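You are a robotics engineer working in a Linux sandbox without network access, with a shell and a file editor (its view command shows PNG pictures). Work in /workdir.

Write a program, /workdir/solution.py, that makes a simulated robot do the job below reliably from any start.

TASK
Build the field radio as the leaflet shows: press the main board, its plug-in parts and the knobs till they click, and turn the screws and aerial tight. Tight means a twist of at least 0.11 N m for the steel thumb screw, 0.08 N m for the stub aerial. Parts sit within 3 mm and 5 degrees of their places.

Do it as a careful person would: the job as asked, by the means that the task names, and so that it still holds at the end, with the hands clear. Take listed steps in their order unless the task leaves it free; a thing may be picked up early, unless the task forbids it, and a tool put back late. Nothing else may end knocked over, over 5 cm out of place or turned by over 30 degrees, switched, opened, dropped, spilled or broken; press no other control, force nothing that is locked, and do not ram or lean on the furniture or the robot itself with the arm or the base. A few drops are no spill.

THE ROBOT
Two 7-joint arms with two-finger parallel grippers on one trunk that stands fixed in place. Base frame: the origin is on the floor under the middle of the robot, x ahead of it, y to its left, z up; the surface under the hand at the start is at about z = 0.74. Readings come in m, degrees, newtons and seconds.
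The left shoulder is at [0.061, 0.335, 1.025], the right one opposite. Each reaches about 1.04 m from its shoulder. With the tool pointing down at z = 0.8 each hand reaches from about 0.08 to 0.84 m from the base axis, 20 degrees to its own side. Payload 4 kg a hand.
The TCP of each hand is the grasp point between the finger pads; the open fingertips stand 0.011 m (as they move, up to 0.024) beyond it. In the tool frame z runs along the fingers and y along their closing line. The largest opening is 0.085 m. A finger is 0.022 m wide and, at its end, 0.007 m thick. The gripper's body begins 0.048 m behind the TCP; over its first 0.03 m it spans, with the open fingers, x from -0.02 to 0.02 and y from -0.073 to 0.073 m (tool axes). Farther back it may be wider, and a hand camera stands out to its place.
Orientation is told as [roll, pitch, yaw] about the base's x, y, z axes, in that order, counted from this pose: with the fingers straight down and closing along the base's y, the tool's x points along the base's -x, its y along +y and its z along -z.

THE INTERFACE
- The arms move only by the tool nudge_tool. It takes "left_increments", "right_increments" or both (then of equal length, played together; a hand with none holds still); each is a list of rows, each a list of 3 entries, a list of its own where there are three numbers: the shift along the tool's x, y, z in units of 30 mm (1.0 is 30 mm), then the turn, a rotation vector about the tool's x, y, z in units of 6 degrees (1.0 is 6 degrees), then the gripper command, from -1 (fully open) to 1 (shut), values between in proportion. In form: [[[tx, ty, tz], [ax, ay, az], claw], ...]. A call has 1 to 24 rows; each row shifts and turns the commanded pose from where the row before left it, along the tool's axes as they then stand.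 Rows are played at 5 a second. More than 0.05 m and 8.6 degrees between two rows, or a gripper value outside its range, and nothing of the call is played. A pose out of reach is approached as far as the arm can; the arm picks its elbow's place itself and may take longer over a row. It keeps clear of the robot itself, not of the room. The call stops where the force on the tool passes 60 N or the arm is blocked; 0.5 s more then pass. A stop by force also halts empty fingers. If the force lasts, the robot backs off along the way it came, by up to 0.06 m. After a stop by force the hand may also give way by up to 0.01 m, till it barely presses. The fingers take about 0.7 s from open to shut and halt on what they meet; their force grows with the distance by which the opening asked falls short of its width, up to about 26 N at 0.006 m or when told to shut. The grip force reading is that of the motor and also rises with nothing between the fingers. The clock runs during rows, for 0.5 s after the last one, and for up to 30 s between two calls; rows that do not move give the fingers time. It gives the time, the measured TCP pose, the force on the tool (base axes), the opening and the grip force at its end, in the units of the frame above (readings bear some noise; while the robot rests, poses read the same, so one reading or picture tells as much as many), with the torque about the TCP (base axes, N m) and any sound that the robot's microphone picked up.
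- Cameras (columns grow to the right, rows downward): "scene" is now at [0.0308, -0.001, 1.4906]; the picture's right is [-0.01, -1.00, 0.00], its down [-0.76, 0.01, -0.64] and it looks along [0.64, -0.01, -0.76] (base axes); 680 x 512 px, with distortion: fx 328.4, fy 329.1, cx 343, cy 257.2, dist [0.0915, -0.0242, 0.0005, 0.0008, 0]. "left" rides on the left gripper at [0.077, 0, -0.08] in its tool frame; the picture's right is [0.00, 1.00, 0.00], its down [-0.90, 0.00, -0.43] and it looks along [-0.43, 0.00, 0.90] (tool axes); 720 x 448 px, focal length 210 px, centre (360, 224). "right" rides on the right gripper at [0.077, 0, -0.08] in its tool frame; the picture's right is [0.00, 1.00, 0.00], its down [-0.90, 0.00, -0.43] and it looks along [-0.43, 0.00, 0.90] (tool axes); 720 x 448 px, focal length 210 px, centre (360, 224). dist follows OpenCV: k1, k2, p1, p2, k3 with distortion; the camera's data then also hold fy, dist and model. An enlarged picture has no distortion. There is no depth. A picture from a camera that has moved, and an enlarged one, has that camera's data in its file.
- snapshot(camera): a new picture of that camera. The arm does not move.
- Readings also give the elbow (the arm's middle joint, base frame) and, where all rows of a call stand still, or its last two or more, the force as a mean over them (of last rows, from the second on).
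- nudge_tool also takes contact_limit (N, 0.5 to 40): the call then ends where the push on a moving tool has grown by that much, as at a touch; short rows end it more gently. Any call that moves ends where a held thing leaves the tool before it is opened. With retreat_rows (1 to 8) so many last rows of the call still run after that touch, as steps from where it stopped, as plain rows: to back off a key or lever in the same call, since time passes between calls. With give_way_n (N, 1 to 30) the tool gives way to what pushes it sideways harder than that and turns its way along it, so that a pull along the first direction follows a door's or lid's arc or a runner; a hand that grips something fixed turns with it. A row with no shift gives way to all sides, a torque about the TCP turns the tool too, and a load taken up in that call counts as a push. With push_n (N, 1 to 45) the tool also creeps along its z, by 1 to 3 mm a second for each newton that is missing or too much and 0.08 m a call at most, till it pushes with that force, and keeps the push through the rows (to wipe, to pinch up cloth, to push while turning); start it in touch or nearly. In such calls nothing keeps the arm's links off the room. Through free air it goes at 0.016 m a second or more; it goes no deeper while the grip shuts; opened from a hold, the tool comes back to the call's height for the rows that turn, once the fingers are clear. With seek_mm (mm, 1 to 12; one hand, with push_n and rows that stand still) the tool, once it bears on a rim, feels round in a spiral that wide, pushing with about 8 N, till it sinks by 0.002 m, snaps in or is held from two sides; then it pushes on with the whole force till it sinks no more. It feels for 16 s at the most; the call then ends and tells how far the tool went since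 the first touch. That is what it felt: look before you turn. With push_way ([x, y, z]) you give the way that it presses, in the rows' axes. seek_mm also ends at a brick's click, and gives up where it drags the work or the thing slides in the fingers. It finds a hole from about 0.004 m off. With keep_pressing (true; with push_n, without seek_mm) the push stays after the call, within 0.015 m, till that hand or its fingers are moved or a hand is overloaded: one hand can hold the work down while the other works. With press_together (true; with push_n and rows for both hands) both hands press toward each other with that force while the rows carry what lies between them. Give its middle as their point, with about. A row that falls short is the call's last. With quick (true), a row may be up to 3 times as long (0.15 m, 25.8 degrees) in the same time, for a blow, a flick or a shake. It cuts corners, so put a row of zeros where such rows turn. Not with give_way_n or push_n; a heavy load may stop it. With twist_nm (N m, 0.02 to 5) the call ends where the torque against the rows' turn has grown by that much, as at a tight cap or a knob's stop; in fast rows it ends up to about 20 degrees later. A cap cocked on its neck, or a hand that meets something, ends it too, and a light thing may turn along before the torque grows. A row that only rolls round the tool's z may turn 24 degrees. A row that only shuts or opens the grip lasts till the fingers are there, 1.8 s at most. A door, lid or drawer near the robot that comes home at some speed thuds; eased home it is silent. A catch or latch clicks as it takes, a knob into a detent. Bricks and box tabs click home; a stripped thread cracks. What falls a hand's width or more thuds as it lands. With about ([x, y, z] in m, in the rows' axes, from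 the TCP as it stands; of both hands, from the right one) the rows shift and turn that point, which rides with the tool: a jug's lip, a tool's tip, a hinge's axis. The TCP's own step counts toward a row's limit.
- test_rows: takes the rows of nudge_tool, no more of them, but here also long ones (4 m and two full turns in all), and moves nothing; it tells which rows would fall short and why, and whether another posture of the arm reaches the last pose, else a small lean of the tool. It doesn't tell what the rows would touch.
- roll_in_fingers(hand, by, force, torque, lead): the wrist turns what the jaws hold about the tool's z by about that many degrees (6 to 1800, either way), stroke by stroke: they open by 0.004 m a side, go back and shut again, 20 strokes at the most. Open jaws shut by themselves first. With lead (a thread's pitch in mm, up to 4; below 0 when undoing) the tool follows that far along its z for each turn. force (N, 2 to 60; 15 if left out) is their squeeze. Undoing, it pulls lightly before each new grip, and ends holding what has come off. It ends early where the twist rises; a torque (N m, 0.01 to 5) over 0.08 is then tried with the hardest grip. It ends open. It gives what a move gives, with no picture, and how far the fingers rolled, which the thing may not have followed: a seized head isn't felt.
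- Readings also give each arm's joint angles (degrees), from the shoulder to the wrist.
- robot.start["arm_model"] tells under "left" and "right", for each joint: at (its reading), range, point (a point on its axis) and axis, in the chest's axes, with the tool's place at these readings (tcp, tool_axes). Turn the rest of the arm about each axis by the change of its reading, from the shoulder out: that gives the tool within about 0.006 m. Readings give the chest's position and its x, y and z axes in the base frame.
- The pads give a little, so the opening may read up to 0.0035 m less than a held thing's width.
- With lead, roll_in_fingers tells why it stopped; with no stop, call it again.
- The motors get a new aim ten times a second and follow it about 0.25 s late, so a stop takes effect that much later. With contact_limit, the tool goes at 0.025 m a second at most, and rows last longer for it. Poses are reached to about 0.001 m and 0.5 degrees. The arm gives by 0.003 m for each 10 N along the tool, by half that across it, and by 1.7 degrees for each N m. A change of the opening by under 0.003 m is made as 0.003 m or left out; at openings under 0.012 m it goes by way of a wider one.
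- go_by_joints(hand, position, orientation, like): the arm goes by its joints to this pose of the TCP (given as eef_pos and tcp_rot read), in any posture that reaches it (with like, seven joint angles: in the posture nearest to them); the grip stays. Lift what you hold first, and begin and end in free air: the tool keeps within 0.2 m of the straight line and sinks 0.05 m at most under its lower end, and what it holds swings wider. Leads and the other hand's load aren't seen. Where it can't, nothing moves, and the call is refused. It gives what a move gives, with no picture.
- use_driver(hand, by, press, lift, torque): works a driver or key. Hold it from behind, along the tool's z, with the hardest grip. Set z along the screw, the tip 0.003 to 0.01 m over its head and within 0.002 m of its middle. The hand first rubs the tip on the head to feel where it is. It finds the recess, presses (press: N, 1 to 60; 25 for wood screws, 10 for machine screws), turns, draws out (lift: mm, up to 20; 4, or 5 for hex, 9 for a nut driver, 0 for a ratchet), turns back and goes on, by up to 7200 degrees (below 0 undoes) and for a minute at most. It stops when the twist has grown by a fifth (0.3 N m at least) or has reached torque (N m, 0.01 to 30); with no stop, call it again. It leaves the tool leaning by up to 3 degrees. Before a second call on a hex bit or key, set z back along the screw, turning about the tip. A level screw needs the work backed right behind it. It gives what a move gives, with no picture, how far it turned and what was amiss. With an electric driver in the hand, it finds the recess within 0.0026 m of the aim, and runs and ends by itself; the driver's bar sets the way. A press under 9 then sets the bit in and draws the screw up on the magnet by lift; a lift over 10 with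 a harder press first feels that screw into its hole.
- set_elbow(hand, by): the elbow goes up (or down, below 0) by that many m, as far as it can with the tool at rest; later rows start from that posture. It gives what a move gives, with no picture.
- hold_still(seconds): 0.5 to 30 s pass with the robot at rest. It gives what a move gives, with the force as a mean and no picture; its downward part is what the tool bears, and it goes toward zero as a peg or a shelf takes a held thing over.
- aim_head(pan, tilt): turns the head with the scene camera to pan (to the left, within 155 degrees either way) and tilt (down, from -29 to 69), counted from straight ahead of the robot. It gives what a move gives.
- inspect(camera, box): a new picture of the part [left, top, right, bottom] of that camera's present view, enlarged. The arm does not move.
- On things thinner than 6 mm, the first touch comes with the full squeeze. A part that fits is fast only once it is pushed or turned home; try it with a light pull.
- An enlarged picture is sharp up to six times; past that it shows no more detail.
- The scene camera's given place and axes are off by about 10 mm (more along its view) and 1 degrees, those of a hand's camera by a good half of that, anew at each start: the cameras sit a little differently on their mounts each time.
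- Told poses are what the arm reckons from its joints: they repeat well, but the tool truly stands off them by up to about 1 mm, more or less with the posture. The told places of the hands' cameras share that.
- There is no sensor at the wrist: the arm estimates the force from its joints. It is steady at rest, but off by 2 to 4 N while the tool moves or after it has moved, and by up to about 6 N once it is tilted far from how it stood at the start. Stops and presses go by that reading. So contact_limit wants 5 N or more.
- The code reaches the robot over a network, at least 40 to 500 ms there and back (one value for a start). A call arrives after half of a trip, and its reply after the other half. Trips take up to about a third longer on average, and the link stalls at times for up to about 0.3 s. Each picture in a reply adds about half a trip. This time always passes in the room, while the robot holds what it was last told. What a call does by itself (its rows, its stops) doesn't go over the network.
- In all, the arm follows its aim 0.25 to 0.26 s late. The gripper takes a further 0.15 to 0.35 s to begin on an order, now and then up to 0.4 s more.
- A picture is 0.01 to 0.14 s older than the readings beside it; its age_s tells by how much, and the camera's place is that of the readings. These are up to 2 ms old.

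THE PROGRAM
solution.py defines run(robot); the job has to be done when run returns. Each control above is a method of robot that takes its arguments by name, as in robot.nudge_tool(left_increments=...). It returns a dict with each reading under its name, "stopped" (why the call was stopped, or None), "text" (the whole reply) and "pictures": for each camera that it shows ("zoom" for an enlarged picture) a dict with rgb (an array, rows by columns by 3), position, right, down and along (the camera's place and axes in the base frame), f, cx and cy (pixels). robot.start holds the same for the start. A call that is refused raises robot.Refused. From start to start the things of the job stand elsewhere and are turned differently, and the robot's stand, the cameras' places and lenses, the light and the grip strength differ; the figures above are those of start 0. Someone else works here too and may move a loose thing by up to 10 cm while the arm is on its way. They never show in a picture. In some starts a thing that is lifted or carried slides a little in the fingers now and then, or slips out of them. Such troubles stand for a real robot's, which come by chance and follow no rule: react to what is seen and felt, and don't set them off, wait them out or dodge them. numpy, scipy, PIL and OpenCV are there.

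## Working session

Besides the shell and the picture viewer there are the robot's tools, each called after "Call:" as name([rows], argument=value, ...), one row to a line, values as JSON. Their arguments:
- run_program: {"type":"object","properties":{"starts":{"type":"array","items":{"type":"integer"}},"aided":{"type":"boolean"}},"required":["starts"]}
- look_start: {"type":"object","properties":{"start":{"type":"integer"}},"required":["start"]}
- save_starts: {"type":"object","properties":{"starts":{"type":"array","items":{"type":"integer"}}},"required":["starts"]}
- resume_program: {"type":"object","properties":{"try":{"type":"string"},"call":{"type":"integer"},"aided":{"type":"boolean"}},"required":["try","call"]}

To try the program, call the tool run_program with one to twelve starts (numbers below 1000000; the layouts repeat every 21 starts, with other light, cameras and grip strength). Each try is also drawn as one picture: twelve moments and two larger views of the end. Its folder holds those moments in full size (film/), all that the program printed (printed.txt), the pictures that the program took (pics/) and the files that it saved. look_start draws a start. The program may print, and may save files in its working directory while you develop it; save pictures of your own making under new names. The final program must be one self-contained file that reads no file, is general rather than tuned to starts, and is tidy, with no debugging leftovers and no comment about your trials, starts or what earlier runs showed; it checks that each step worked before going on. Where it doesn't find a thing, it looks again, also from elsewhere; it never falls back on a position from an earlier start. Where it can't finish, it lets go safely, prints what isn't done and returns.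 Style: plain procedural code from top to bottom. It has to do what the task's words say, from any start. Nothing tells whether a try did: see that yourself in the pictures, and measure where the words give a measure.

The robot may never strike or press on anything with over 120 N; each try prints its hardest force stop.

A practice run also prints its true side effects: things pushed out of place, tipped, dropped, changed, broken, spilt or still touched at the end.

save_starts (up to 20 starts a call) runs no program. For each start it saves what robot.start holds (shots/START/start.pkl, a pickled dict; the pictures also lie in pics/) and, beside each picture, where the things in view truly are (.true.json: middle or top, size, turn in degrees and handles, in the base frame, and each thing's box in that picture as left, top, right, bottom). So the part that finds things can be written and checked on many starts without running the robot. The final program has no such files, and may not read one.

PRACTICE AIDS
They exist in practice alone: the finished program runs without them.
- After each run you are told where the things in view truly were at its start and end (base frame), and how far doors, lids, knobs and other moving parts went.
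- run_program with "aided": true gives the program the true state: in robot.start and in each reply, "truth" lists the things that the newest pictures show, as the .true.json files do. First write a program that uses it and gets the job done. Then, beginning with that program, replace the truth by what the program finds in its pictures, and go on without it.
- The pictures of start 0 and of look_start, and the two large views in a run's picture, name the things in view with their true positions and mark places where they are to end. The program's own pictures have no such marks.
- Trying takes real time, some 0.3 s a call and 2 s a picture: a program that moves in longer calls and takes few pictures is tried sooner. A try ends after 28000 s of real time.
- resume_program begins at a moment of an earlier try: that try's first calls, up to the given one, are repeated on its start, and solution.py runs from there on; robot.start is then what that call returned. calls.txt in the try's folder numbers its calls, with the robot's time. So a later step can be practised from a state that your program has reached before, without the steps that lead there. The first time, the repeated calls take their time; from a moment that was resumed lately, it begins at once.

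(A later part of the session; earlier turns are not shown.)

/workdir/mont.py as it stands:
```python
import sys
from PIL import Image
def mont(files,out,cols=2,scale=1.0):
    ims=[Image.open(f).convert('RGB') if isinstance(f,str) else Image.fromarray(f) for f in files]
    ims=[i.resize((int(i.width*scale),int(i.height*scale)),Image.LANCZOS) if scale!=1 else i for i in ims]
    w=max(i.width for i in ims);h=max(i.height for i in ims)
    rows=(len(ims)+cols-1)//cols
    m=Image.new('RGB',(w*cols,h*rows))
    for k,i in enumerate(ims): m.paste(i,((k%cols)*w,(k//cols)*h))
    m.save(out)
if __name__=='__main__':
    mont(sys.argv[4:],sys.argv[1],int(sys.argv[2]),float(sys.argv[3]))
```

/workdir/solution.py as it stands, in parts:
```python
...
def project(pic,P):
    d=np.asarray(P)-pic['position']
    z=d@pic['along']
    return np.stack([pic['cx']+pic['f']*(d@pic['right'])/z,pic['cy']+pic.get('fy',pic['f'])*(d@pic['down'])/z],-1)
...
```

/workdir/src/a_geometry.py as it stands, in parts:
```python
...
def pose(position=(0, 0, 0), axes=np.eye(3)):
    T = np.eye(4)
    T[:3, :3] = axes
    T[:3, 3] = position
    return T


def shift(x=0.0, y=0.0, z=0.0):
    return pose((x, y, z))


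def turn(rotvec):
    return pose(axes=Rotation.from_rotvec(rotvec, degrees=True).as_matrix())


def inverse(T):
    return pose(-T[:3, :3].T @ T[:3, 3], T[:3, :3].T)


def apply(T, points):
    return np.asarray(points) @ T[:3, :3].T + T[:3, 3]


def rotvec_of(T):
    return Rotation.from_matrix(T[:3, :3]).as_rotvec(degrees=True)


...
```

View /workdir/v/a.png

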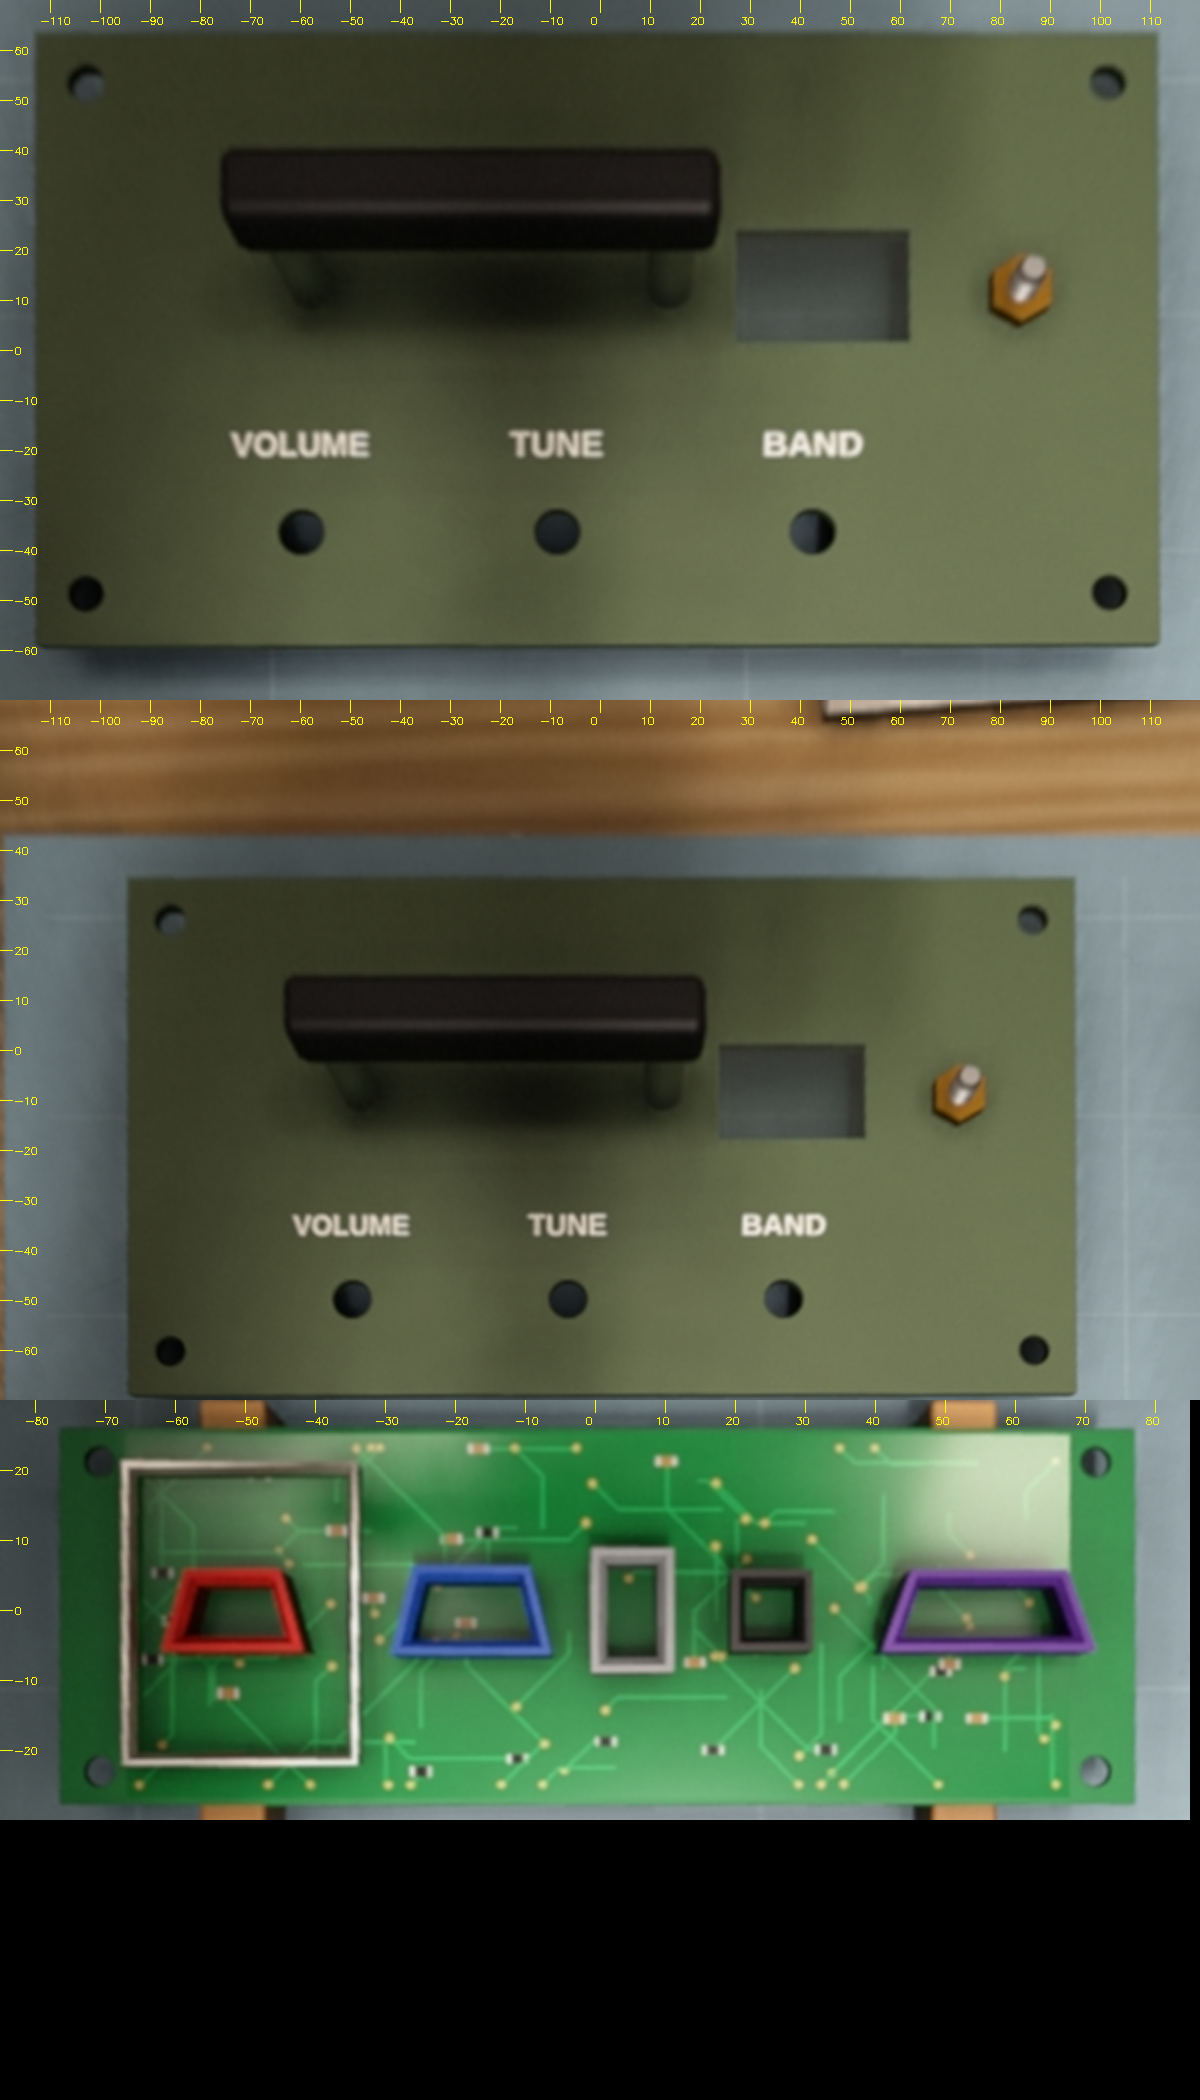

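```bash
cd /workdir; cat > exp_base.py <<'E'

import pickle,time
S={'claw':{'left':-1,'right':-1},'shots':[]}
DOWN=turn([0,180,0])
def do(name,**kw):
    r=getattr(S['robot'],name)(**kw)
    if 'left_eef_pos' in r: S['r']=r
    return r
def tool(h):
    r=S['r'];return pose(np.array(r[h+'_eef_pos'])*1000,Rotation.from_euler('xyz',r[h+'_tcp_rot'],degrees=True).as_matrix())@DOWN
def claw_for(w): return float(np.clip(1-2*w/85,-1,1))
def rows_between(A,B,claw,step=45,ang=8.2,rv=None):
    rv=rotvec_of(inverse(A)@B) if rv is None else rv
    d=B[:3,3]-A[:3,3]
    n=max(1,int(np.ceil(max(np.linalg.norm(d)/step,np.linalg.norm(rv)/ang))))
    return [[((A@turn(rv*i/n))[:3,:3].T@d/n/30).tolist(),(rv/n/6).tolist(),claw] for i in range(n)]
def line(h,B,step=45,**kw):
    rows=rows_between(tool(h),B,S['claw'][h],step)
    for i in range(0,len(rows),24): r=do('nudge_tool',**{h+'_increments':rows[i:i+24]},**kw)
    return r
def go(h,B):
    rows=rows_between(tool(h),B,S['claw'][h])
    if len(rows)<=24 and 'every row' in do('test_rows',**{h+'_increments':rows})['text']:
        r=do('nudge_tool',**{h+'_increments':rows})
        if gap(tool(h),B)[0]<5: return True
    try: do('go_by_joints',hand=h,position=(B[:3,3]/1000).tolist(),orientation=Rotation.from_matrix((B@DOWN)[:3,:3]).as_euler('xyz',degrees=True).tolist())
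    except S['robot'].Refused as e: print('refused',e);return False
    return True
def grip(h,w):
    S['claw'][h]=claw_for(w);return do('nudge_tool',**{h+'_increments':[[[0,0,0],[0,0,0],S['claw'][h]]]})
CAM=pose([77,0,-80],np.array([[0,1,0],[-0.9025,0,-0.4307],[-0.4307,0,0.9025]]).T)
def shot(h,P,z,tag,**extra):
    u,v=project(dict(pose=tool(h)@CAM,f=210,centre=np.array([360,224])),np.array(P,float))
    w,hh=360/z,224/z;u=np.clip(u,w,720-w);v=np.clip(v,hh,448-hh)
    pic=do('inspect',camera=h,box=[int(u-w),int(v-hh),int(u+w),int(v+hh)])['pictures']['zoom']
    S['shots'].append(dict(pic,hand=h,tag=tag,tools={k:tool(k) for k in('left','right')},width={k:S['r'][k+'_gripper_width']*1000 for k in('left','right')},**extra))
    return S['shots'][-1]
def view_pose(P,az,el,dist,flip=False,off=20):
    az,el=np.radians([az,el])
    d=-np.array([np.cos(el)*np.cos(az),np.cos(el)*np.sin(az),np.sin(el)])
    y=np.array([np.sin(az),-np.cos(az),0])*(-1 if flip else 1)
    T=pose(np.asarray(P)-d*dist,np.stack([np.cross(y,d),y,d],1))@turn([0,off,0])
    return T@shift(-77,0,80)
SH={'left':np.array([60,330,1025]),'right':np.array([60,-330,1025])}
def stretch(h,T): return np.linalg.norm(apply(T,[0,0,-309.5])-SH[h])
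PARK={'left':shift(350,500,1050)@DOWN,'right':shift(350,-500,1050)@DOWN}
def begin(robot): S['robot']=robot;S['r']=robot.start
def dump(): pickle.dump(S['shots'],open('shots.pkl','wb'))
def state(h,r=None):
    r=r or S['r'];T=tool(h)
    keys=[k for k in r if not k.startswith(('left','right','chest','head')) and k not in('text','truth','pictures','time','arm_model') and r[k] is not None]
    return f"t={r['time']} p={T[:3,3].round(1)} rot={r[h+'_tcp_rot']} F={r[h+'_contact_force']} M={r[h+'_wrist_torque']} w={r[h+'_gripper_width']*1000:.1f} g={r[h+'_grasp_force']} "+str({k:r[k] for k in keys})
E
cat > e1.py <<'E'
def run(robot):
    begin(robot)
    TR={}
    go('left',PARK['left']);go('right',PARK['right'])
    for t in robot.start['truth']+robot.snapshot(camera='scene')['truth']: TR.setdefault(t['name'].split()[-1] if 'module' not in t['name'] else t['name'].split()[1],t)
    C=lambda n:np.array(TR[n]['centre'])*1000
    def pick(h,n,zt,yaw,w,at=None):
        c=C(n) if at is None else at;best=None
        for tilt in range(0,50,4):
            for fl in (0,180):
                for sg in (1,-1):
                    T=shift(c[0],c[1],zt)@turn([0,0,yaw+fl])@DOWN@turn([0,sg*tilt,0])@shift(0,0,-23)
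                    if best is None and stretch(h,shift(0,0,90)@T)<722: best=T
        if best is None: print('no reach',n);return None
        T=best;S['claw'][h]=claw_for(w+24)
        if not go(h,shift(0,0,90)@T): return None
        line(h,T,20);grip(h,0);print(n,state(h));line(h,shift(0,0,120)@T,30)
        shot(h,apply(tool(h),[0,0,22]),5,n+' own')
        return T
    def putback(h,T,w):
        go(h,shift(0,0,150)@T);line(h,shift(0,0,10)@T,30);line(h,shift(0,0,0.5)@T,5);grip(h,w+20);line(h,shift(0,0,140)@T)
    def show(h,n,dist=130,z=5,angles=((0,0),(0,50),(90,50),(90,85),(0,85))):
        o='left' if h=='right' else 'right';sg=1 if h=='right' else -1
        P=np.array([480,0,980.])
        if not S.get('posed'):
            go(o,view_pose(P,90*sg,5,dist+30,True,32));S['posed']=1
        for roll,a in angles:
            T=pose(P)@turn([0,0,-sg*a])@pose(axes=np.array([[0,0,1],[sg,0,0],[0,sg,0]]).T)@turn([0,0,roll*sg])@shift(0,0,-22)
            if go(h,T): shot(o,P,z,f'{n} {roll} {a}')
    if abs(C('battery')[0]-583)<1:   # start 1: fingers, board, lid, battery, case details
        h='right'
        go(h,shift(600,-100,880)@DOWN)
        for w in (85,60,40,20,0):
            grip(h,w);shot(h,apply(tool(h),[0,0,10]),2 if w>50 else 4,f'fingers {w}')
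        for w in (85,30,0):
            grip(h,w);show(h,f'hand {w}',z=1.5,angles=((0,85),(90,85)))
        go('right',PARK['right']);S['posed']=0
        h='left'
        for n,zt,yaw,w,at,dist,z in(('battery',755,176,26,None,130,4),('board',763,90,56,None,190,2),('lid',785,90,12,np.array([780,325]),230,1.8)):
            go(h,PARK[h])
            T=pick(h,n,zt,yaw,w,at)
            if T is not None:
                S['posed']=0;show(h,n,dist,z,((0,0),(0,40),(90,40)));putback(h,T,w)
    elif abs(C('battery')[0]-553)<1:  # start 0: details
        case=shift(705,20,752)@turn([0,0,-90]);board=shift(645,295,766)@turn([0,0,-90]);lid=shift(770,300,762)@turn([0,0,-90])
        def views(h,T,tag,pts,lst,dist):
            for az,el,fl in lst:
                V=view_pose(apply(T,np.mean(pts,0)),az,el,dist,fl)
                if stretch(h,V)<728 and V[2,3]>835 and go(h,V):
                    shot(h,apply(T,np.mean(pts,0)),2,tag)
                    for p in pts: shot(h,apply(T,p),6,tag+' detail')
        views('right',case,'case',[(85,0,8),(50,-30,30),(100,-50,36)],[(180,65,0),(260,60,0),(180,85,1)],190)
        views('right',pose(),'aerial',[(680,-360,780),(680,-360,820)],[(180,30,0),(90,45,0),(200,50,0)],230)
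        views('right',pose(),'holders',[(790,-210,760),(730,-260,760),(790,-280,760)],[(180,65,0),(120,55,0),(220,55,0)],220)
        views('right',pose(),'bar',[(567,-200,760),(567,-290,760)],[(180,75,0),(120,55,0),(220,55,0)],220)
        go('right',PARK['right'])
        views('left',board,'board',[(-38,0,8),(40,0,8)],[(180,85,0),(180,55,0),(100,60,0)],160)
        views('left',lid,'lid',[(83,10,10),(-20,10,30)],[(180,40,0),(230,45,0),(180,65,0)],190)
    else:
        h='right'
        todo=(('tuner',30,90),('processor',40,90),('display',28,90)) if abs(C('battery')[0]-536)<1 else (('buzzer',15,90),('shield',40,90),('aerial',15,90))
        for n,w,_ in todo:
            c=C(n) if n!='aerial' else np.array([680,-260,799])
            T=pick(h,n,{'aerial':800,'buzzer':761}.get(n,757),TR[n]['yaw'] if n!='aerial' else 0,w,c)
            if T is not None: show(h,n);putback(h,T,w)
    dump()
E
cat src/a_*.py src/c_*.py exp_base.py e1.py > solution.py
```

```text
(no output)
```

Call:
run_program(starts=[0,1,3,2], aided=true)

```text
start 0: the program ran to its end; ended at 114 s after 103 calls; force stops 0; side effects: none; picture: runs/008_start0/film.png
truly, at the start (base frame, m): orange battery middle [0.553, 0.093, 0.761], turned 115.0 degrees; radio lid middle [0.77, 0.3, 0.78], turned -90.0 degrees; green main board middle [0.645, 0.295, 0.771], turned -90.0 degrees; red tuner module middle [0.753, -0.176, 0.76], turned 37.0 degrees; blue processor module middle [0.643, -0.312, 0.76], turned -177.0 degrees; purple display module middle [0.69, -0.422, 0.751], turned 66.0 degrees; silver crystal middle [0.562, -0.067, 0.758], turned -8.0 degrees; black buzzer middle [0.884, -0.241, 0.749], turned 165.0 degrees; tin shield middle [0.799, 0.126,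 0.762], turned 93.0 degrees; steel thumb screw middle [0.575, -0.109, 0.762], turned 102.0 degrees; steel thumb screw middle [0.535, -0.173, 0.762], turned 35.0 degrees; steel thumb screw middle [0.625, -0.385, 0.762], turned 94.0 degrees; steel thumb screw middle [0.74, -0.26, 0.762], turned -33.0 degrees; black radio knob middle [0.596, -0.164, 0.761], turned 151.0 degrees; black radio knob middle [0.494, -0.248, 0.751], turned -87.0 degrees; black radio knob middle [0.823, -0.376, 0.761], turned -144.0 degrees
truly, at the end (base frame, m): orange battery middle [0.553, 0.093, 0.761], turned 115.0 degrees; radio lid middle [0.77, 0.3, 0.78], turned -90.0 degrees; green main board middle [0.645, 0.295, 0.771], turned -90.0 degrees; red tuner module middle [0.753, -0.176, 0.76], turned 37.0 degrees; blue processor module middle [0.643, -0.312, 0.76], turned -177.0 degrees; purple display module middle [0.69, -0.422, 0.751], turned 66.0 degrees; silver crystal middle [0.562, -0.067, 0.758], turned -8.0 degrees; black buzzer middle [0.884, -0.241, 0.749], turned 165.0 degrees; tin shield middle [0.799, 0.126, 0.762], turned 93.0 degrees; steel thumb screw middle [0.575, -0.109, 0.762], turned 102.0 degrees; steel thumb screw middle [0.535, -0.173, 0.762], turned 35.0 degrees; steel thumb screw middle [0.625, -0.385, 0.762], turned 94.0 degrees; steel thumb screw middle [0.74, -0.26, 0.762], turned -33.0 degrees; black radio knob middle [0.596, -0.164, 0.761], turned 151.0 degrees; black radio knob middle [0.494, -0.248, 0.751], turned -87.0 degrees; black radio knob middle [0.823, -0.376, 0.761], turned -144.0 degrees

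start 1: the program ran to its end; ended at 131 s after 90 calls; force stops 0; side effects: radio battery on the floor; picture: runs/008_start1/film.png
truly, at the start (base frame, m): orange battery middle [0.583, 0.332, 0.761], turned 176.0 degrees; radio lid middle [0.77, 0.3, 0.78], turned -90.0 degrees; green main board middle [0.645, 0.295, 0.771], turned -90.0 degrees; red tuner module middle [0.556, -0.058, 0.76], turned -25.0 degrees; blue processor module middle [0.811, -0.093, 0.76], turned -125.0 degrees; purple display module middle [0.841, -0.329, 0.761], turned 127.0 degrees; silver crystal middle [0.543, 0.024, 0.758], turned -172.0 degrees; tin shield middle [0.506, -0.314, 0.759], turned -77.0 degrees; steel thumb screw middle [0.567, -0.165, 0.767], turned -90.0 degrees; steel thumb screw middle [0.519, -0.204, 0.762], turned 143.0 degrees; steel thumb screw middle [0.731, -0.387, 0.762], turned 86.0 degrees; steel thumb screw middle [0.587, -0.28, 0.764], turned -21.0 degrees; black radio knob middle [0.613, -0.183, 0.761], turned -58.0 degrees; black radio knob middle [0.593, -0.105, 0.761], turned -19.0 degrees; black radio knob middle [0.717, -0.17, 0.761], turned 162.0 degrees; stub aerial middle [0.68, -0.36, 0.799], turned -90.0 degrees
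truly, at the end (base frame, m): orange battery middle [0.427, 0.422, 0.013], turned 53.0 degrees; radio lid middle [0.77, 0.3, 0.78], turned -90.0 degrees; green main board middle [0.646, 0.296, 0.771], turned -90.0 degrees; red tuner module middle [0.556, -0.058, 0.76], turned -25.0 degrees; blue processor module middle [0.811, -0.093, 0.76], turned -125.0 degrees; purple display module middle [0.841, -0.329, 0.761], turned 127.0 degrees; silver crystal middle [0.543, 0.024, 0.758], turned -172.0 degrees; black buzzer middle [0.794, 0.031, 0.761], turned 75.0 degrees; tin shield middle [0.506, -0.314, 0.759], turned -77.0 degrees; steel thumb screw middle [0.567, -0.165, 0.767], turned -90.0 degrees; steel thumb screw middle [0.52, -0.203, 0.762], turned 82.0 degrees; steel thumb screw middle [0.729, -0.387, 0.762], turned 167.0 degrees; steel thumb screw middle [0.587, -0.28, 0.764], turned -20.0 degrees; black radio knob middle [0.613, -0.183, 0.761], turned -58.0 degrees; black radio knob middle [0.593, -0.105, 0.761], turned -19.0 degrees; black radio knob middle [0.717, -0.17, 0.761], turned 162.0 degrees
solution.py:398: UserWarning: Gimbal lock detected. Setting third angle to zero since it is not possible to uniquely determine all angles.
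  grip(h,w);show(h,f'hand {w}',z=1.5,angles=((0,85),(90,85)))
refused it found no way there; nothing moved
battery t=68.9 p=[582.4 332.3 778.7] rot=[-0.2, -0.1, 175.9] F=[-0.3, 0.2, 0.5] M=[-0.04, -0.25, 0.14] w=48.0 g=39.3 {}
solution.py:405: UserWarning: Gimbal lock detected. Setting third angle to zero since it is not possible to uniquely determine all angles.
  S['posed']=0;show(h,n,dist,z,((0,0),(0,40),(90,40)));putback(h,T,w)
refused it found no way there; nothing moved
refused it found no way there; nothing moved
board t=105.2 p=[645.6 294.  792. ] rot=[-0.1, 0.3, 90.1] F=[-3.1, -0.5, 9.1] M=[0.12, 0.0, -0.06] w=17.5 g=40.1 {}
refused it found no way there; nothing moved
no reach lid

start 3: the program ran to its end; ended at 135 s after 78 calls; force stops 0; side effects: none; picture: runs/008_start3/film.png
truly, at the start (base frame, m): orange battery middle [0.536, 0.385, 0.761], turned 58.0 degrees; radio lid middle [0.77, 0.4, 0.78], turned -90.0 degrees; green main board middle [0.645, 0.395, 0.771], turned -90.0 degrees; red tuner module middle [0.63, -0.198, 0.76], turned -118.0 degrees; blue processor module middle [0.669, -0.041, 0.76], turned 78.0 degrees; purple display module middle [0.522, -0.215, 0.761], turned 15.0 degrees; silver crystal middle [0.575, -0.264, 0.758], turned -95.0 degrees; black buzzer middle [0.583, 0.122, 0.761], turned -131.0 degrees; tin shield middle [0.524, 0.057, 0.762], turned 51.0 degrees; steel thumb screw middle [0.614, -0.12, 0.762], turned 139.0 degrees; steel thumb screw middle [0.661, -0.082, 0.762], turned 35.0 degrees; steel thumb screw middle [0.801, -0.084, 0.765], turned -109.0 degrees; steel thumb screw middle [0.846, -0.235, 0.762], turned -112.0 degrees; black radio knob middle [0.533, -0.001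, 0.761], turned -124.0 degrees; black radio knob middle [0.516, -0.074, 0.761], turned 148.0 degrees; black radio knob middle [0.777, -0.285, 0.761], turned 170.0 degrees
truly, at the end (base frame, m): orange battery middle [0.536, 0.385, 0.761], turned 58.0 degrees; radio lid middle [0.77, 0.4, 0.78], turned -90.0 degrees; green main board middle [0.645, 0.395, 0.771], turned -90.0 degrees; red tuner module middle [0.629, -0.198, 0.76], turned -118.0 degrees; blue processor module middle [0.668, -0.04, 0.76], turned 78.0 degrees; purple display module middle [0.522, -0.216, 0.761], turned 15.0 degrees; silver crystal middle [0.575, -0.264, 0.758], turned -95.0 degrees; black buzzer middle [0.583, 0.122, 0.761], turned -131.0 degrees; tin shield middle [0.524, 0.057, 0.762], turned 51.0 degrees; steel thumb screw middle [0.614, -0.119, 0.762], turned 49.0 degrees; steel thumb screw middle [0.66, -0.081, 0.762], turned 125.0 degrees; steel thumb screw middle [0.801, -0.084, 0.765], turned -107.0 degrees; steel thumb screw middle [0.847, -0.236, 0.762], turned -23.0 degrees; black radio knob middle [0.533, -0.001, 0.761], turned -124.0 degrees; black radio knob middle [0.516, -0.074, 0.761], turned 148.0 degrees; black radio knob middle [0.777, -0.285, 0.761], turned 170.0 degrees
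tuner t=15.7 p=[ 630.4 -197.7  779.2] rot=[0.1, -0.1, -118.2] F=[1.0, 0.2, 1.3] M=[0.06, 0.17, 0.0] w=29.9 g=25.4 {}
solution.py:427: UserWarning: Gimbal lock detected. Setting third angle to zero since it is not possible to uniquely determine all angles.
  if T is not None: show(h,n);putback(h,T,w)
refused it found no way there; nothing moved
refused it found no way there; nothing moved
refused it found no way there; nothing moved
refused it found no way there; nothing moved
processor t=50.1 p=[668.6 -41.3 780.5] rot=[0.0, 0.0, 78.3] F=[0.3, 0.1, 0.0] M=[-0.1, 0.13, -0.15] w=39.9 g=25.5 {}
refused it found no way there; nothing moved
refused it found no way there; nothing moved
refused it found no way there; nothing moved
refused it found no way there; nothing moved
display t=94.5 p=[ 521.3 -215.7  779.8] rot=[0.0, 0.1, 14.7] F=[0.8, 0.8, -0.8] M=[-0.09, 0.23, -0.14] w=28.1 g=25.7 {}
refused it found no way there; nothing moved
refused it found no way there; nothing moved

start 2: the program ran to its end; ended at 127 s after 78 calls; force stops 0; side effects: none; picture: runs/008_start2/film.png
truly, at the start (base frame, m): orange battery middle [0.596, 0.136, 0.761], turned -23.0 degrees; radio lid middle [0.77, 0.4, 0.78], turned -90.0 degrees; green main board middle [0.645, 0.395, 0.771], turned -90.0 degrees; red tuner module middle [0.896, -0.112, 0.748], turned 11.0 degrees; blue processor module middle [0.616, -0.291, 0.76], turned 58.0 degrees; purple display module middle [0.755, -0.195, 0.761], turned 168.0 degrees; silver crystal middle [0.724, -0.269, 0.758], turned -126.0 degrees; black buzzer middle [0.613, -0.238, 0.761], turned 87.0 degrees; tin shield middle [0.622, -0.164, 0.762], turned -163.0 degrees; steel thumb screw middle [0.57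, -0.009, 0.762], turned -126.0 degrees; steel thumb screw middle [0.54, -0.149, 0.762], turned 4.0 degrees; steel thumb screw middle [0.615, 0.081, 0.762], turned -27.0 degrees; steel thumb screw middle [0.768, -0.019, 0.762], turned -105.0 degrees; black radio knob middle [0.653, -0.043, 0.761], turned 141.0 degrees; black radio knob middle [0.531, -0.069, 0.761], turned 177.0 degrees; black radio knob middle [0.488, 0.029, 0.751], turned -89.0 degrees
truly, at the end (base frame, m): orange battery middle [0.596, 0.136, 0.761], turned -23.0 degrees; radio lid middle [0.77, 0.4, 0.78], turned -90.0 degrees; green main board middle [0.645, 0.395, 0.771], turned -90.0 degrees; red tuner module middle [0.896, -0.112, 0.748], turned 11.0 degrees; blue processor module middle [0.616, -0.291, 0.76], turned 58.0 degrees; purple display module middle [0.755, -0.195, 0.761], turned 168.0 degrees; silver crystal middle [0.724, -0.269, 0.758], turned -126.0 degrees; black buzzer middle [0.612, -0.239, 0.761], turned 87.0 degrees; tin shield middle [0.623, -0.163, 0.762], turned -163.0 degrees; steel thumb screw middle [0.571, -0.01, 0.762], turned -44.0 degrees; steel thumb screw middle [0.54, -0.148, 0.762], turned 72.0 degrees; steel thumb screw middle [0.616, 0.081, 0.762], turned 34.0 degrees; steel thumb screw middle [0.769, -0.02, 0.762], turned -31.0 degrees; black radio knob middle [0.653, -0.043, 0.761], turned 141.0 degrees; black radio knob middle [0.531, -0.069, 0.761], turned 177.0 degrees; black radio knob middle [0.488, 0.029, 0.751], turned -89.0 degrees
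buzzer t=24.7 p=[ 613.  -237.6  783. ] rot=[-0.2, 0.2, 86.8] F=[-0.9, -0.3, -0.4] M=[0.09, -0.25, 0.13] w=14.9 g=28.6 {}
solution.py:427: UserWarning: Gimbal lock detected. Setting third angle to zero since it is not possible to uniquely determine all angles.
  if T is not None: show(h,n);putback(h,T,w)
refused it found no way there; nothing moved
refused it found no way there; nothing moved
shield t=76.1 p=[ 621.7 -163.6  780.6] rot=[0.1, -0.2, -163.1] F=[-0.3, 0.9, -0.9] M=[-0.1, -0.11, 0.05] w=40.0 g=29.4 {}
refused it found no way there; nothing moved
refused it found no way there; nothing moved
refused it found no way there; nothing moved
refused it found no way there; nothing moved
aerial t=107.5 p=[ 679.6 -259.9  823.8] rot=[-0.1, 0.3, -0.1] F=[0.4, -0.6, -1.9] M=[0.17, 0.08, 0.05] w=13.9 g=29.3 {}
refused it found no way there; nothing moved
refused it found no way there; nothing moved
refused it found no way there; nothing moved
refused it found no way there; nothing moved
```

```bash
cd /workdir; ls; ls runs; wc -l src/*.py dev.py exp_base.py e1.py; cat src/a_geometry.py src/b_models.py
```

```text
Ds.pkl
base.py
dev.py
e1.py
exp_base.py
geo.py
mont.py
pics
runs
sheet.py
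shots
solution.py
src
start0
t1.py
t2.py
tools_truth.py
v
002_start1
003_start0
004_start0
005_start0
005_start1
005_start2
005_start3
005_start4
005_start5
006_start0
006_start11
006_start18
006_start2
007_start18
007_start2
008_start0
008_start1
008_start2
008_start3
  208 src/a_geometry.py
   65 src/b_models.py
  102 src/c_fit.py
   57 dev.py
   52 exp_base.py
   66 e1.py
  550 total
import itertools
import re

import cv2
import numpy as np
from scipy.spatial import ConvexHull
from scipy.spatial.transform import Rotation

cv2.setNumThreads(1)


# ---------------------------------------------------------------- poses (4 x 4, mm and degrees)

X, Y, Z = np.eye(3)


def unit(v):
    return v / np.maximum(np.linalg.norm(v, axis=-1, keepdims=True), 1e-12)


def pose(position=(0, 0, 0), axes=np.eye(3)):
    T = np.eye(4)
    T[:3, :3] = axes
    T[:3, 3] = position
    return T


def shift(x=0.0, y=0.0, z=0.0):
    return pose((x, y, z))


def turn(rotvec):
    return pose(axes=Rotation.from_rotvec(rotvec, degrees=True).as_matrix())


def inverse(T):
    return pose(-T[:3, :3].T @ T[:3, 3], T[:3, :3].T)


def apply(T, points):
    return np.asarray(points) @ T[:3, :3].T + T[:3, 3]


def rotvec_of(T):
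    return Rotation.from_matrix(T[:3, :3]).as_rotvec(degrees=True)


def angle_between(a, b):
    return np.degrees(np.arccos(np.clip(unit(a) @ unit(b), -1, 1)))


def swing(a, b):
    """The shortest rotation that takes direction a to direction b."""
    axis = np.cross(a, b)
    if np.linalg.norm(axis) < 1e-9:
        axis = np.cross(a, X if abs(unit(a)[0]) < 0.9 else Y)
    return turn(unit(axis) * angle_between(a, b))


def about(T, point):
    """T carried out about a point instead of the origin."""
    return pose(point) @ T @ pose(-np.asarray(point))


def step_of(six):
    return pose(six[:3]) @ turn(six[3:])


def gap(A, B):
    """Distance and angle between two poses."""
    return np.linalg.norm(A[:3, 3] - B[:3, 3]), np.linalg.norm(rotvec_of(inverse(A) @ B))


# ---------------------------------------------------------------- solids and models

def prism(outline, z0, z1):
    return np.array([(x, y, z) for z in (z0, z1) for x, y in outline])


def box(w, d, z0, z1, x=0.0, y=0.0):
    return prism([(x + i * w / 2, y + j * d / 2) for i in (-1, 1) for j in (-1, 1)], z0, z1)


def wedge(near, far, d, z0, z1, x=0.0):
    """A trapezoid prism, as the keyed plugs and sockets are."""
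    return prism([(x + i * w / 2, y) for i in (-1, 1) for w, y in ((near, -d / 2), (far, d / 2))], z0, z1)


def lathe(profile, x=0.0, y=0.0, sides=32):
    """A turned shape from (diameter, height) pairs."""
    a = np.arange(sides) * 2 * np.pi / sides
    return np.vstack([np.c_[x + d / 2 * np.cos(a), y + d / 2 * np.sin(a), np.full(sides, z)] for d, z in profile])


def rod(d, z0, z1, x=0.0, y=0.0, sides=32):
    return lathe([(d, z0), (d, z1)], x, y, sides)


def rounded(w, d, z0, z1, r, x=0.0, y=0.0):
    corners = box(w - 2 * r, d - 2 * r, z0 + r, z1 - r, x, y)
    octant = unit(np.array([v for v in itertools.product(range(4), repeat=3) if sum(v) == 3], float))
    return np.vstack([c + r * octant * np.sign(c - corners.mean(0)) for c in corners])


def solid(points, material, hollow=None):
    """A convex solid, less an optional convex hollow."""
    return {'hull': ConvexHull(points), 'material': material,
            'hollow': None if hollow is None else ConvexHull(hollow)}


def planes_of(hull):
    return hull.equations[np.unique(hull.equations.round(4) + 0.0, axis=0, return_index=True)[1]]


def edge_samples(hull, spacing):
    """Points along a hull's edges, each with its tangent and the normals of its two faces."""
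    segments = []
    for i, (corners, neighbours) in enumerate(zip(hull.simplices, hull.neighbors)):
        for k, j in enumerate(neighbours):
            if j > i and hull.equations[i, :3] @ hull.equations[j, :3] < 0.9999:
                segments.append([*hull.points[np.delete(corners, k)], hull.equations[i, :3], hull.equations[j, :3]])
    a, b, n1, n2 = np.array(segments).transpose(1, 0, 2)
    length = np.linalg.norm(b - a, axis=1)
    ends = np.cumsum(length)
    s = np.arange(spacing / 2, ends[-1], spacing)
    i = np.searchsorted(ends, s)
    return np.stack([b[i] + (a - b)[i] * ((ends[i] - s) / length[i])[:, None], unit(b - a)[i], n1[i], n2[i]], 1)


def face_samples(hull, spacing):
    """Points spread evenly over a hull's faces, each with its normal."""
    a, b, c = hull.points[hull.simplices].transpose(1, 0, 2)
    ends = np.cumsum(np.linalg.norm(np.cross(b - a, c - a), axis=1) / 2)
    s = np.arange(spacing ** 2 / 2, ends[-1], spacing ** 2)
    i = np.searchsorted(ends, s)
    u, v = (np.arange(len(s))[:, None] * [0.754878, 0.569840] % 1).T
    u, v = np.where(u + v > 1, [1 - u, 1 - v], [u, v])
    return np.stack([a[i] + (b - a)[i] * u[:, None] + (c - a)[i] * v[:, None], hull.equations[i, :3]], 1)


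def model(solids, spacing=1.0):
    """Solids with what the cameras and the planner need of them."""
    edges, faces, materials, edge_owner, shapes = [], [], [], [], []
    for k, s in enumerate(solids):
        outer = planes_of(s['hull'])
        inner = None if s['hollow'] is None else planes_of(s['hollow'])
        shapes.append((outer, inner, s['hull'].points.mean(0), np.ptp(s['hull'].points, axis=0)))
        e, f = edge_samples(s['hull'], spacing), face_samples(s['hull'], 2 * spacing)
        if inner is not None:
            e = np.vstack([e, edge_samples(s['hollow'], spacing) * np.array([1, 1, -1, -1])[:, None]])
            walls = face_samples(s['hollow'], 2 * spacing) * np.array([1, -1])[:, None]
            walls = walls[depth_in(outer, walls[:, 0]) > 0.05]
            f = np.vstack([f[depth_in(inner, f[:, 0]) < -0.05], walls])
        edges.append(e)
        faces.append(f)
        edge_owner += [k] * len(e)
        materials += [s['material']] * len(f)
    corners = np.vstack([s['hull'].points for s in solids])
    edges = np.vstack(edges)
    return {'solids': solids, 'shapes': shapes, 'spacing': spacing, 'edges': edges, 'edge_owner': np.array(edge_owner),
            'smooth': np.sum(edges[:, 2] * edges[:, 3], 1) > 0.75, 'faces': np.vstack(faces),
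            'materials': np.array(materials), 'corners': corners[ConvexHull(corners).vertices],
            'middle': (corners.min(0) + corners.max(0)) / 2, 'size': np.ptp(corners, axis=0)}


def depth_in(planes, points):
    return -(points @ planes[:, :3].T + planes[:, 3]).max(1)


def crossing(planes, points, eye, grow):
    """From where to where the lines from the points to the eye run inside a convex shape."""
    a = points @ planes[:, :3].T + (planes[:, 3] - grow)
    b = planes[:, :3] @ eye + (planes[:, 3] - grow)
    t = a / (a - b + 1e-12)
    return np.where(a > b, t, 0).max(1).clip(0), np.where(a <= b, t, 1).min(1).clip(max=1)


def hidden_by(m, points, eye, grow=-0.08):
    """Which points the model hides from the eye; all in the model's frame."""
    hidden = np.zeros(len(points), bool)
    rays = unit(points - eye)
    for outer, inner, middle, size in m['shapes']:
        off = np.linalg.norm(np.cross(middle - eye, rays), axis=1)
        i = np.flatnonzero(~hidden & (off < 0.75 * np.linalg.norm(size) + grow))
        if len(i):
            t0, t1 = crossing(outer, points[i], eye, grow)
            blocked = t0 < t1
            if inner is not None:
                h0, h1 = crossing(inner, points[i], eye, -grow)
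                blocked &= (h0 > t0) | (h1 < t1)
            hidden[i] = blocked
    return hidden


def visible_edges(m, eye):
    point, _, n1, n2 = m['edges'].transpose(1, 0, 2)
    a, b = np.sum(n1 * (eye - point), 1) > 0, np.sum(n2 * (eye - point), 1) > 0
    seen = np.where(m['smooth'], a != b, a | b)
    seen[seen] = ~hidden_by(m, point[seen], eye)
    return seen


def visible_faces(m, eye):
    point, normal = m['faces'].transpose(1, 0, 2)
    facing = np.sum(normal * unit(eye - point), 1).clip(0)
    seen = np.flatnonzero(facing > 0)
    facing[seen[hidden_by(m, point[seen], eye)]] = 0
    return facing


# ---------------------------------------------------------------- the radio's parts (mm; x to the right, y to the back)

CORNERS = [(-100, 50), (100, 50), (-100, -50), (100, -50)]
SHAFTS = [(-50, -38), (0, -38), (50, -38)]
BOARD_HOLES = [(-74.5, -23), (-74.5, 23), (74.5, -23), (74.5, 23)]
BOARD_AT = (-3, 10)


def case_solids():
    solids = [solid(box(220, 120, 0, 36), 'olive', box(214, 114, 3, 36)),
              solid(box(32, 54, 3, 7, 93, 0), 'black', box(28, 50, 3, 7, 93, 0))]
    solids += [solid(rod(14, 3, 36, x, y), 'olive', rod(7, 20, 36, x, y)) for x, y in CORNERS]
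    for x, y in SHAFTS:
        solids += [solid(rod(15, 3, 19, x, y), 'metal'), solid(rod(6, 19, 50, x, y), 'metal')]
    for x, y in BOARD_HOLES:
        x, y = x + BOARD_AT[0], y + BOARD_AT[1]
        solids += [solid(rod(7, 3, 9, x, y), 'metal'), solid(rod(3.6, 9, 14, x, y), 'metal')]
    return solids


def board_solids():
    top = 1.6
    solids = [solid(box(160, 56, 0, top), 'green'),
              solid(box(34, 44, top, 5, -52, 0), 'metal', box(31, 41, top, 5, -52, 0)),
              solid(wedge(21.5, 15, 11.4, top, 9.6, -52), 'red', wedge(16.5, 12, 7.4, top, 9.6, -52)),
              solid(wedge(23.5, 17, 11.4, top, 9.6, -17.5), 'blue', wedge(18.5, 14, 7.4, top, 9.6, -17.5)),
              solid(box(11.4, 17.4, top, 9.6, 5.5), 'metal', box(7.4, 13.4, top, 9.6, 5.5)),
              solid(box(11.4, 11.4, top, 9.6, 25), 'black', box(7.4, 7.4, top, 9.6, 25)),
              solid(wedge(31, 24.5, 11.4, top, 9.6, 56), 'purple', wedge(26.5, 22, 7.4, top, 9.6, 56))]
    return solids + [solid(rod(5, top - 0.05, top, x, y), 'hole') for x, y in BOARD_HOLES]


def lid_solids():
    top = 2.5
    solids = [solid(box(220, 120, 0, top), 'olive', box(38, 26, 0, top, 53, 10)),
              solid(rounded(92, 12, 25, 37, 2.5, -18, 10), 'black'),
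              solid(rod(12, top, 6.5, 90, 10, sides=6), 'brass'), solid(rod(6, 6.5, 13, 90, 10), 'metal')]
    solids += [solid(rod(9, top, 25, x, 10), 'olive') for x in (-54, 18)]
    solids += [solid(rod(7, top - 0.05, top, x, y), 'hole') for x, y in CORNERS]
    return solids + [solid(rod(9, top - 0.05, top, x, y), 'hole') for x, y in SHAFTS]


MODELS = {
    'case': model(case_solids(), 2.5),
    'board': model(board_solids(), 1.5),
    'lid': model(lid_solids(), 2.5),
    'tuner': model([solid(wedge(16, 11.5, 7, 0, 7), 'black'), solid(box(21, 30, 7, 8.6), 'red'),
                    solid(box(15, 18, 8.6, 16, 0, 2), 'metal')]),
    'processor': model([solid(wedge(18, 13.5, 7, 0, 7), 'black'), solid(box(24, 40, 7, 8.6), 'blue'),
                        solid(box(15, 15, 8.6, 11, 0, 8), 'black'), solid(box(16, 8, 8.6, 16.6, 0, -12), 'black')]),
    'display': model([solid(wedge(26, 21.5, 7, 0, 7), 'black'), solid(box(38, 28, 7, 8.6), 'purple'),
                      solid(box(34, 21, 8.6, 17.6), 'black'), solid(box(28, 15, 17.6, 17.8), 'screen')]),
    'crystal': model([solid(box(7, 13, 0, 7), 'black'), solid(rounded(13, 21, 7, 16, 2), 'metal')]),
    'buzzer': model([solid(box(7, 7, 0, 7), 'black'), solid(lathe([(15, 7), (15, 17.4), (14, 18)]), 'black'),
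                     solid(rod(2.8, 18, 18.1), 'brass')]),
    'battery': model([solid(rounded(26, 48, 0, 18, 2.5), 'orange'), solid(box(26.2, 17, -0.1, 18.1), 'black')]),
    'shield': model([solid(box(30, 40, 0, 21), 'metal', box(28, 38, 0, 20))]
                    + [solid(rod(2, 21, 21.05, x, y, 12), 'black') for x in (-8, 0, 8) for y in (-12, -4, 4, 12)]),
    'screw': model([solid(lathe([(4, 0), (6, 1), (6, 9)]), 'metal'), solid(rod(11, 9, 15), 'metal'),
                    solid(lathe([(20, 15), (20, 25)]), 'metal')]),
    'knob': model([solid(lathe([(22, 0), (22, 15), (19, 17)]), 'black', rod(8, 0, 12)), solid(rod(15, 17, 17.1), 'metal')]),
    'aerial': model([solid(rod(15, 0, 10), 'brass'), solid(lathe([(14, 10), (8, 95)]), 'black')], 1.5),
}
```

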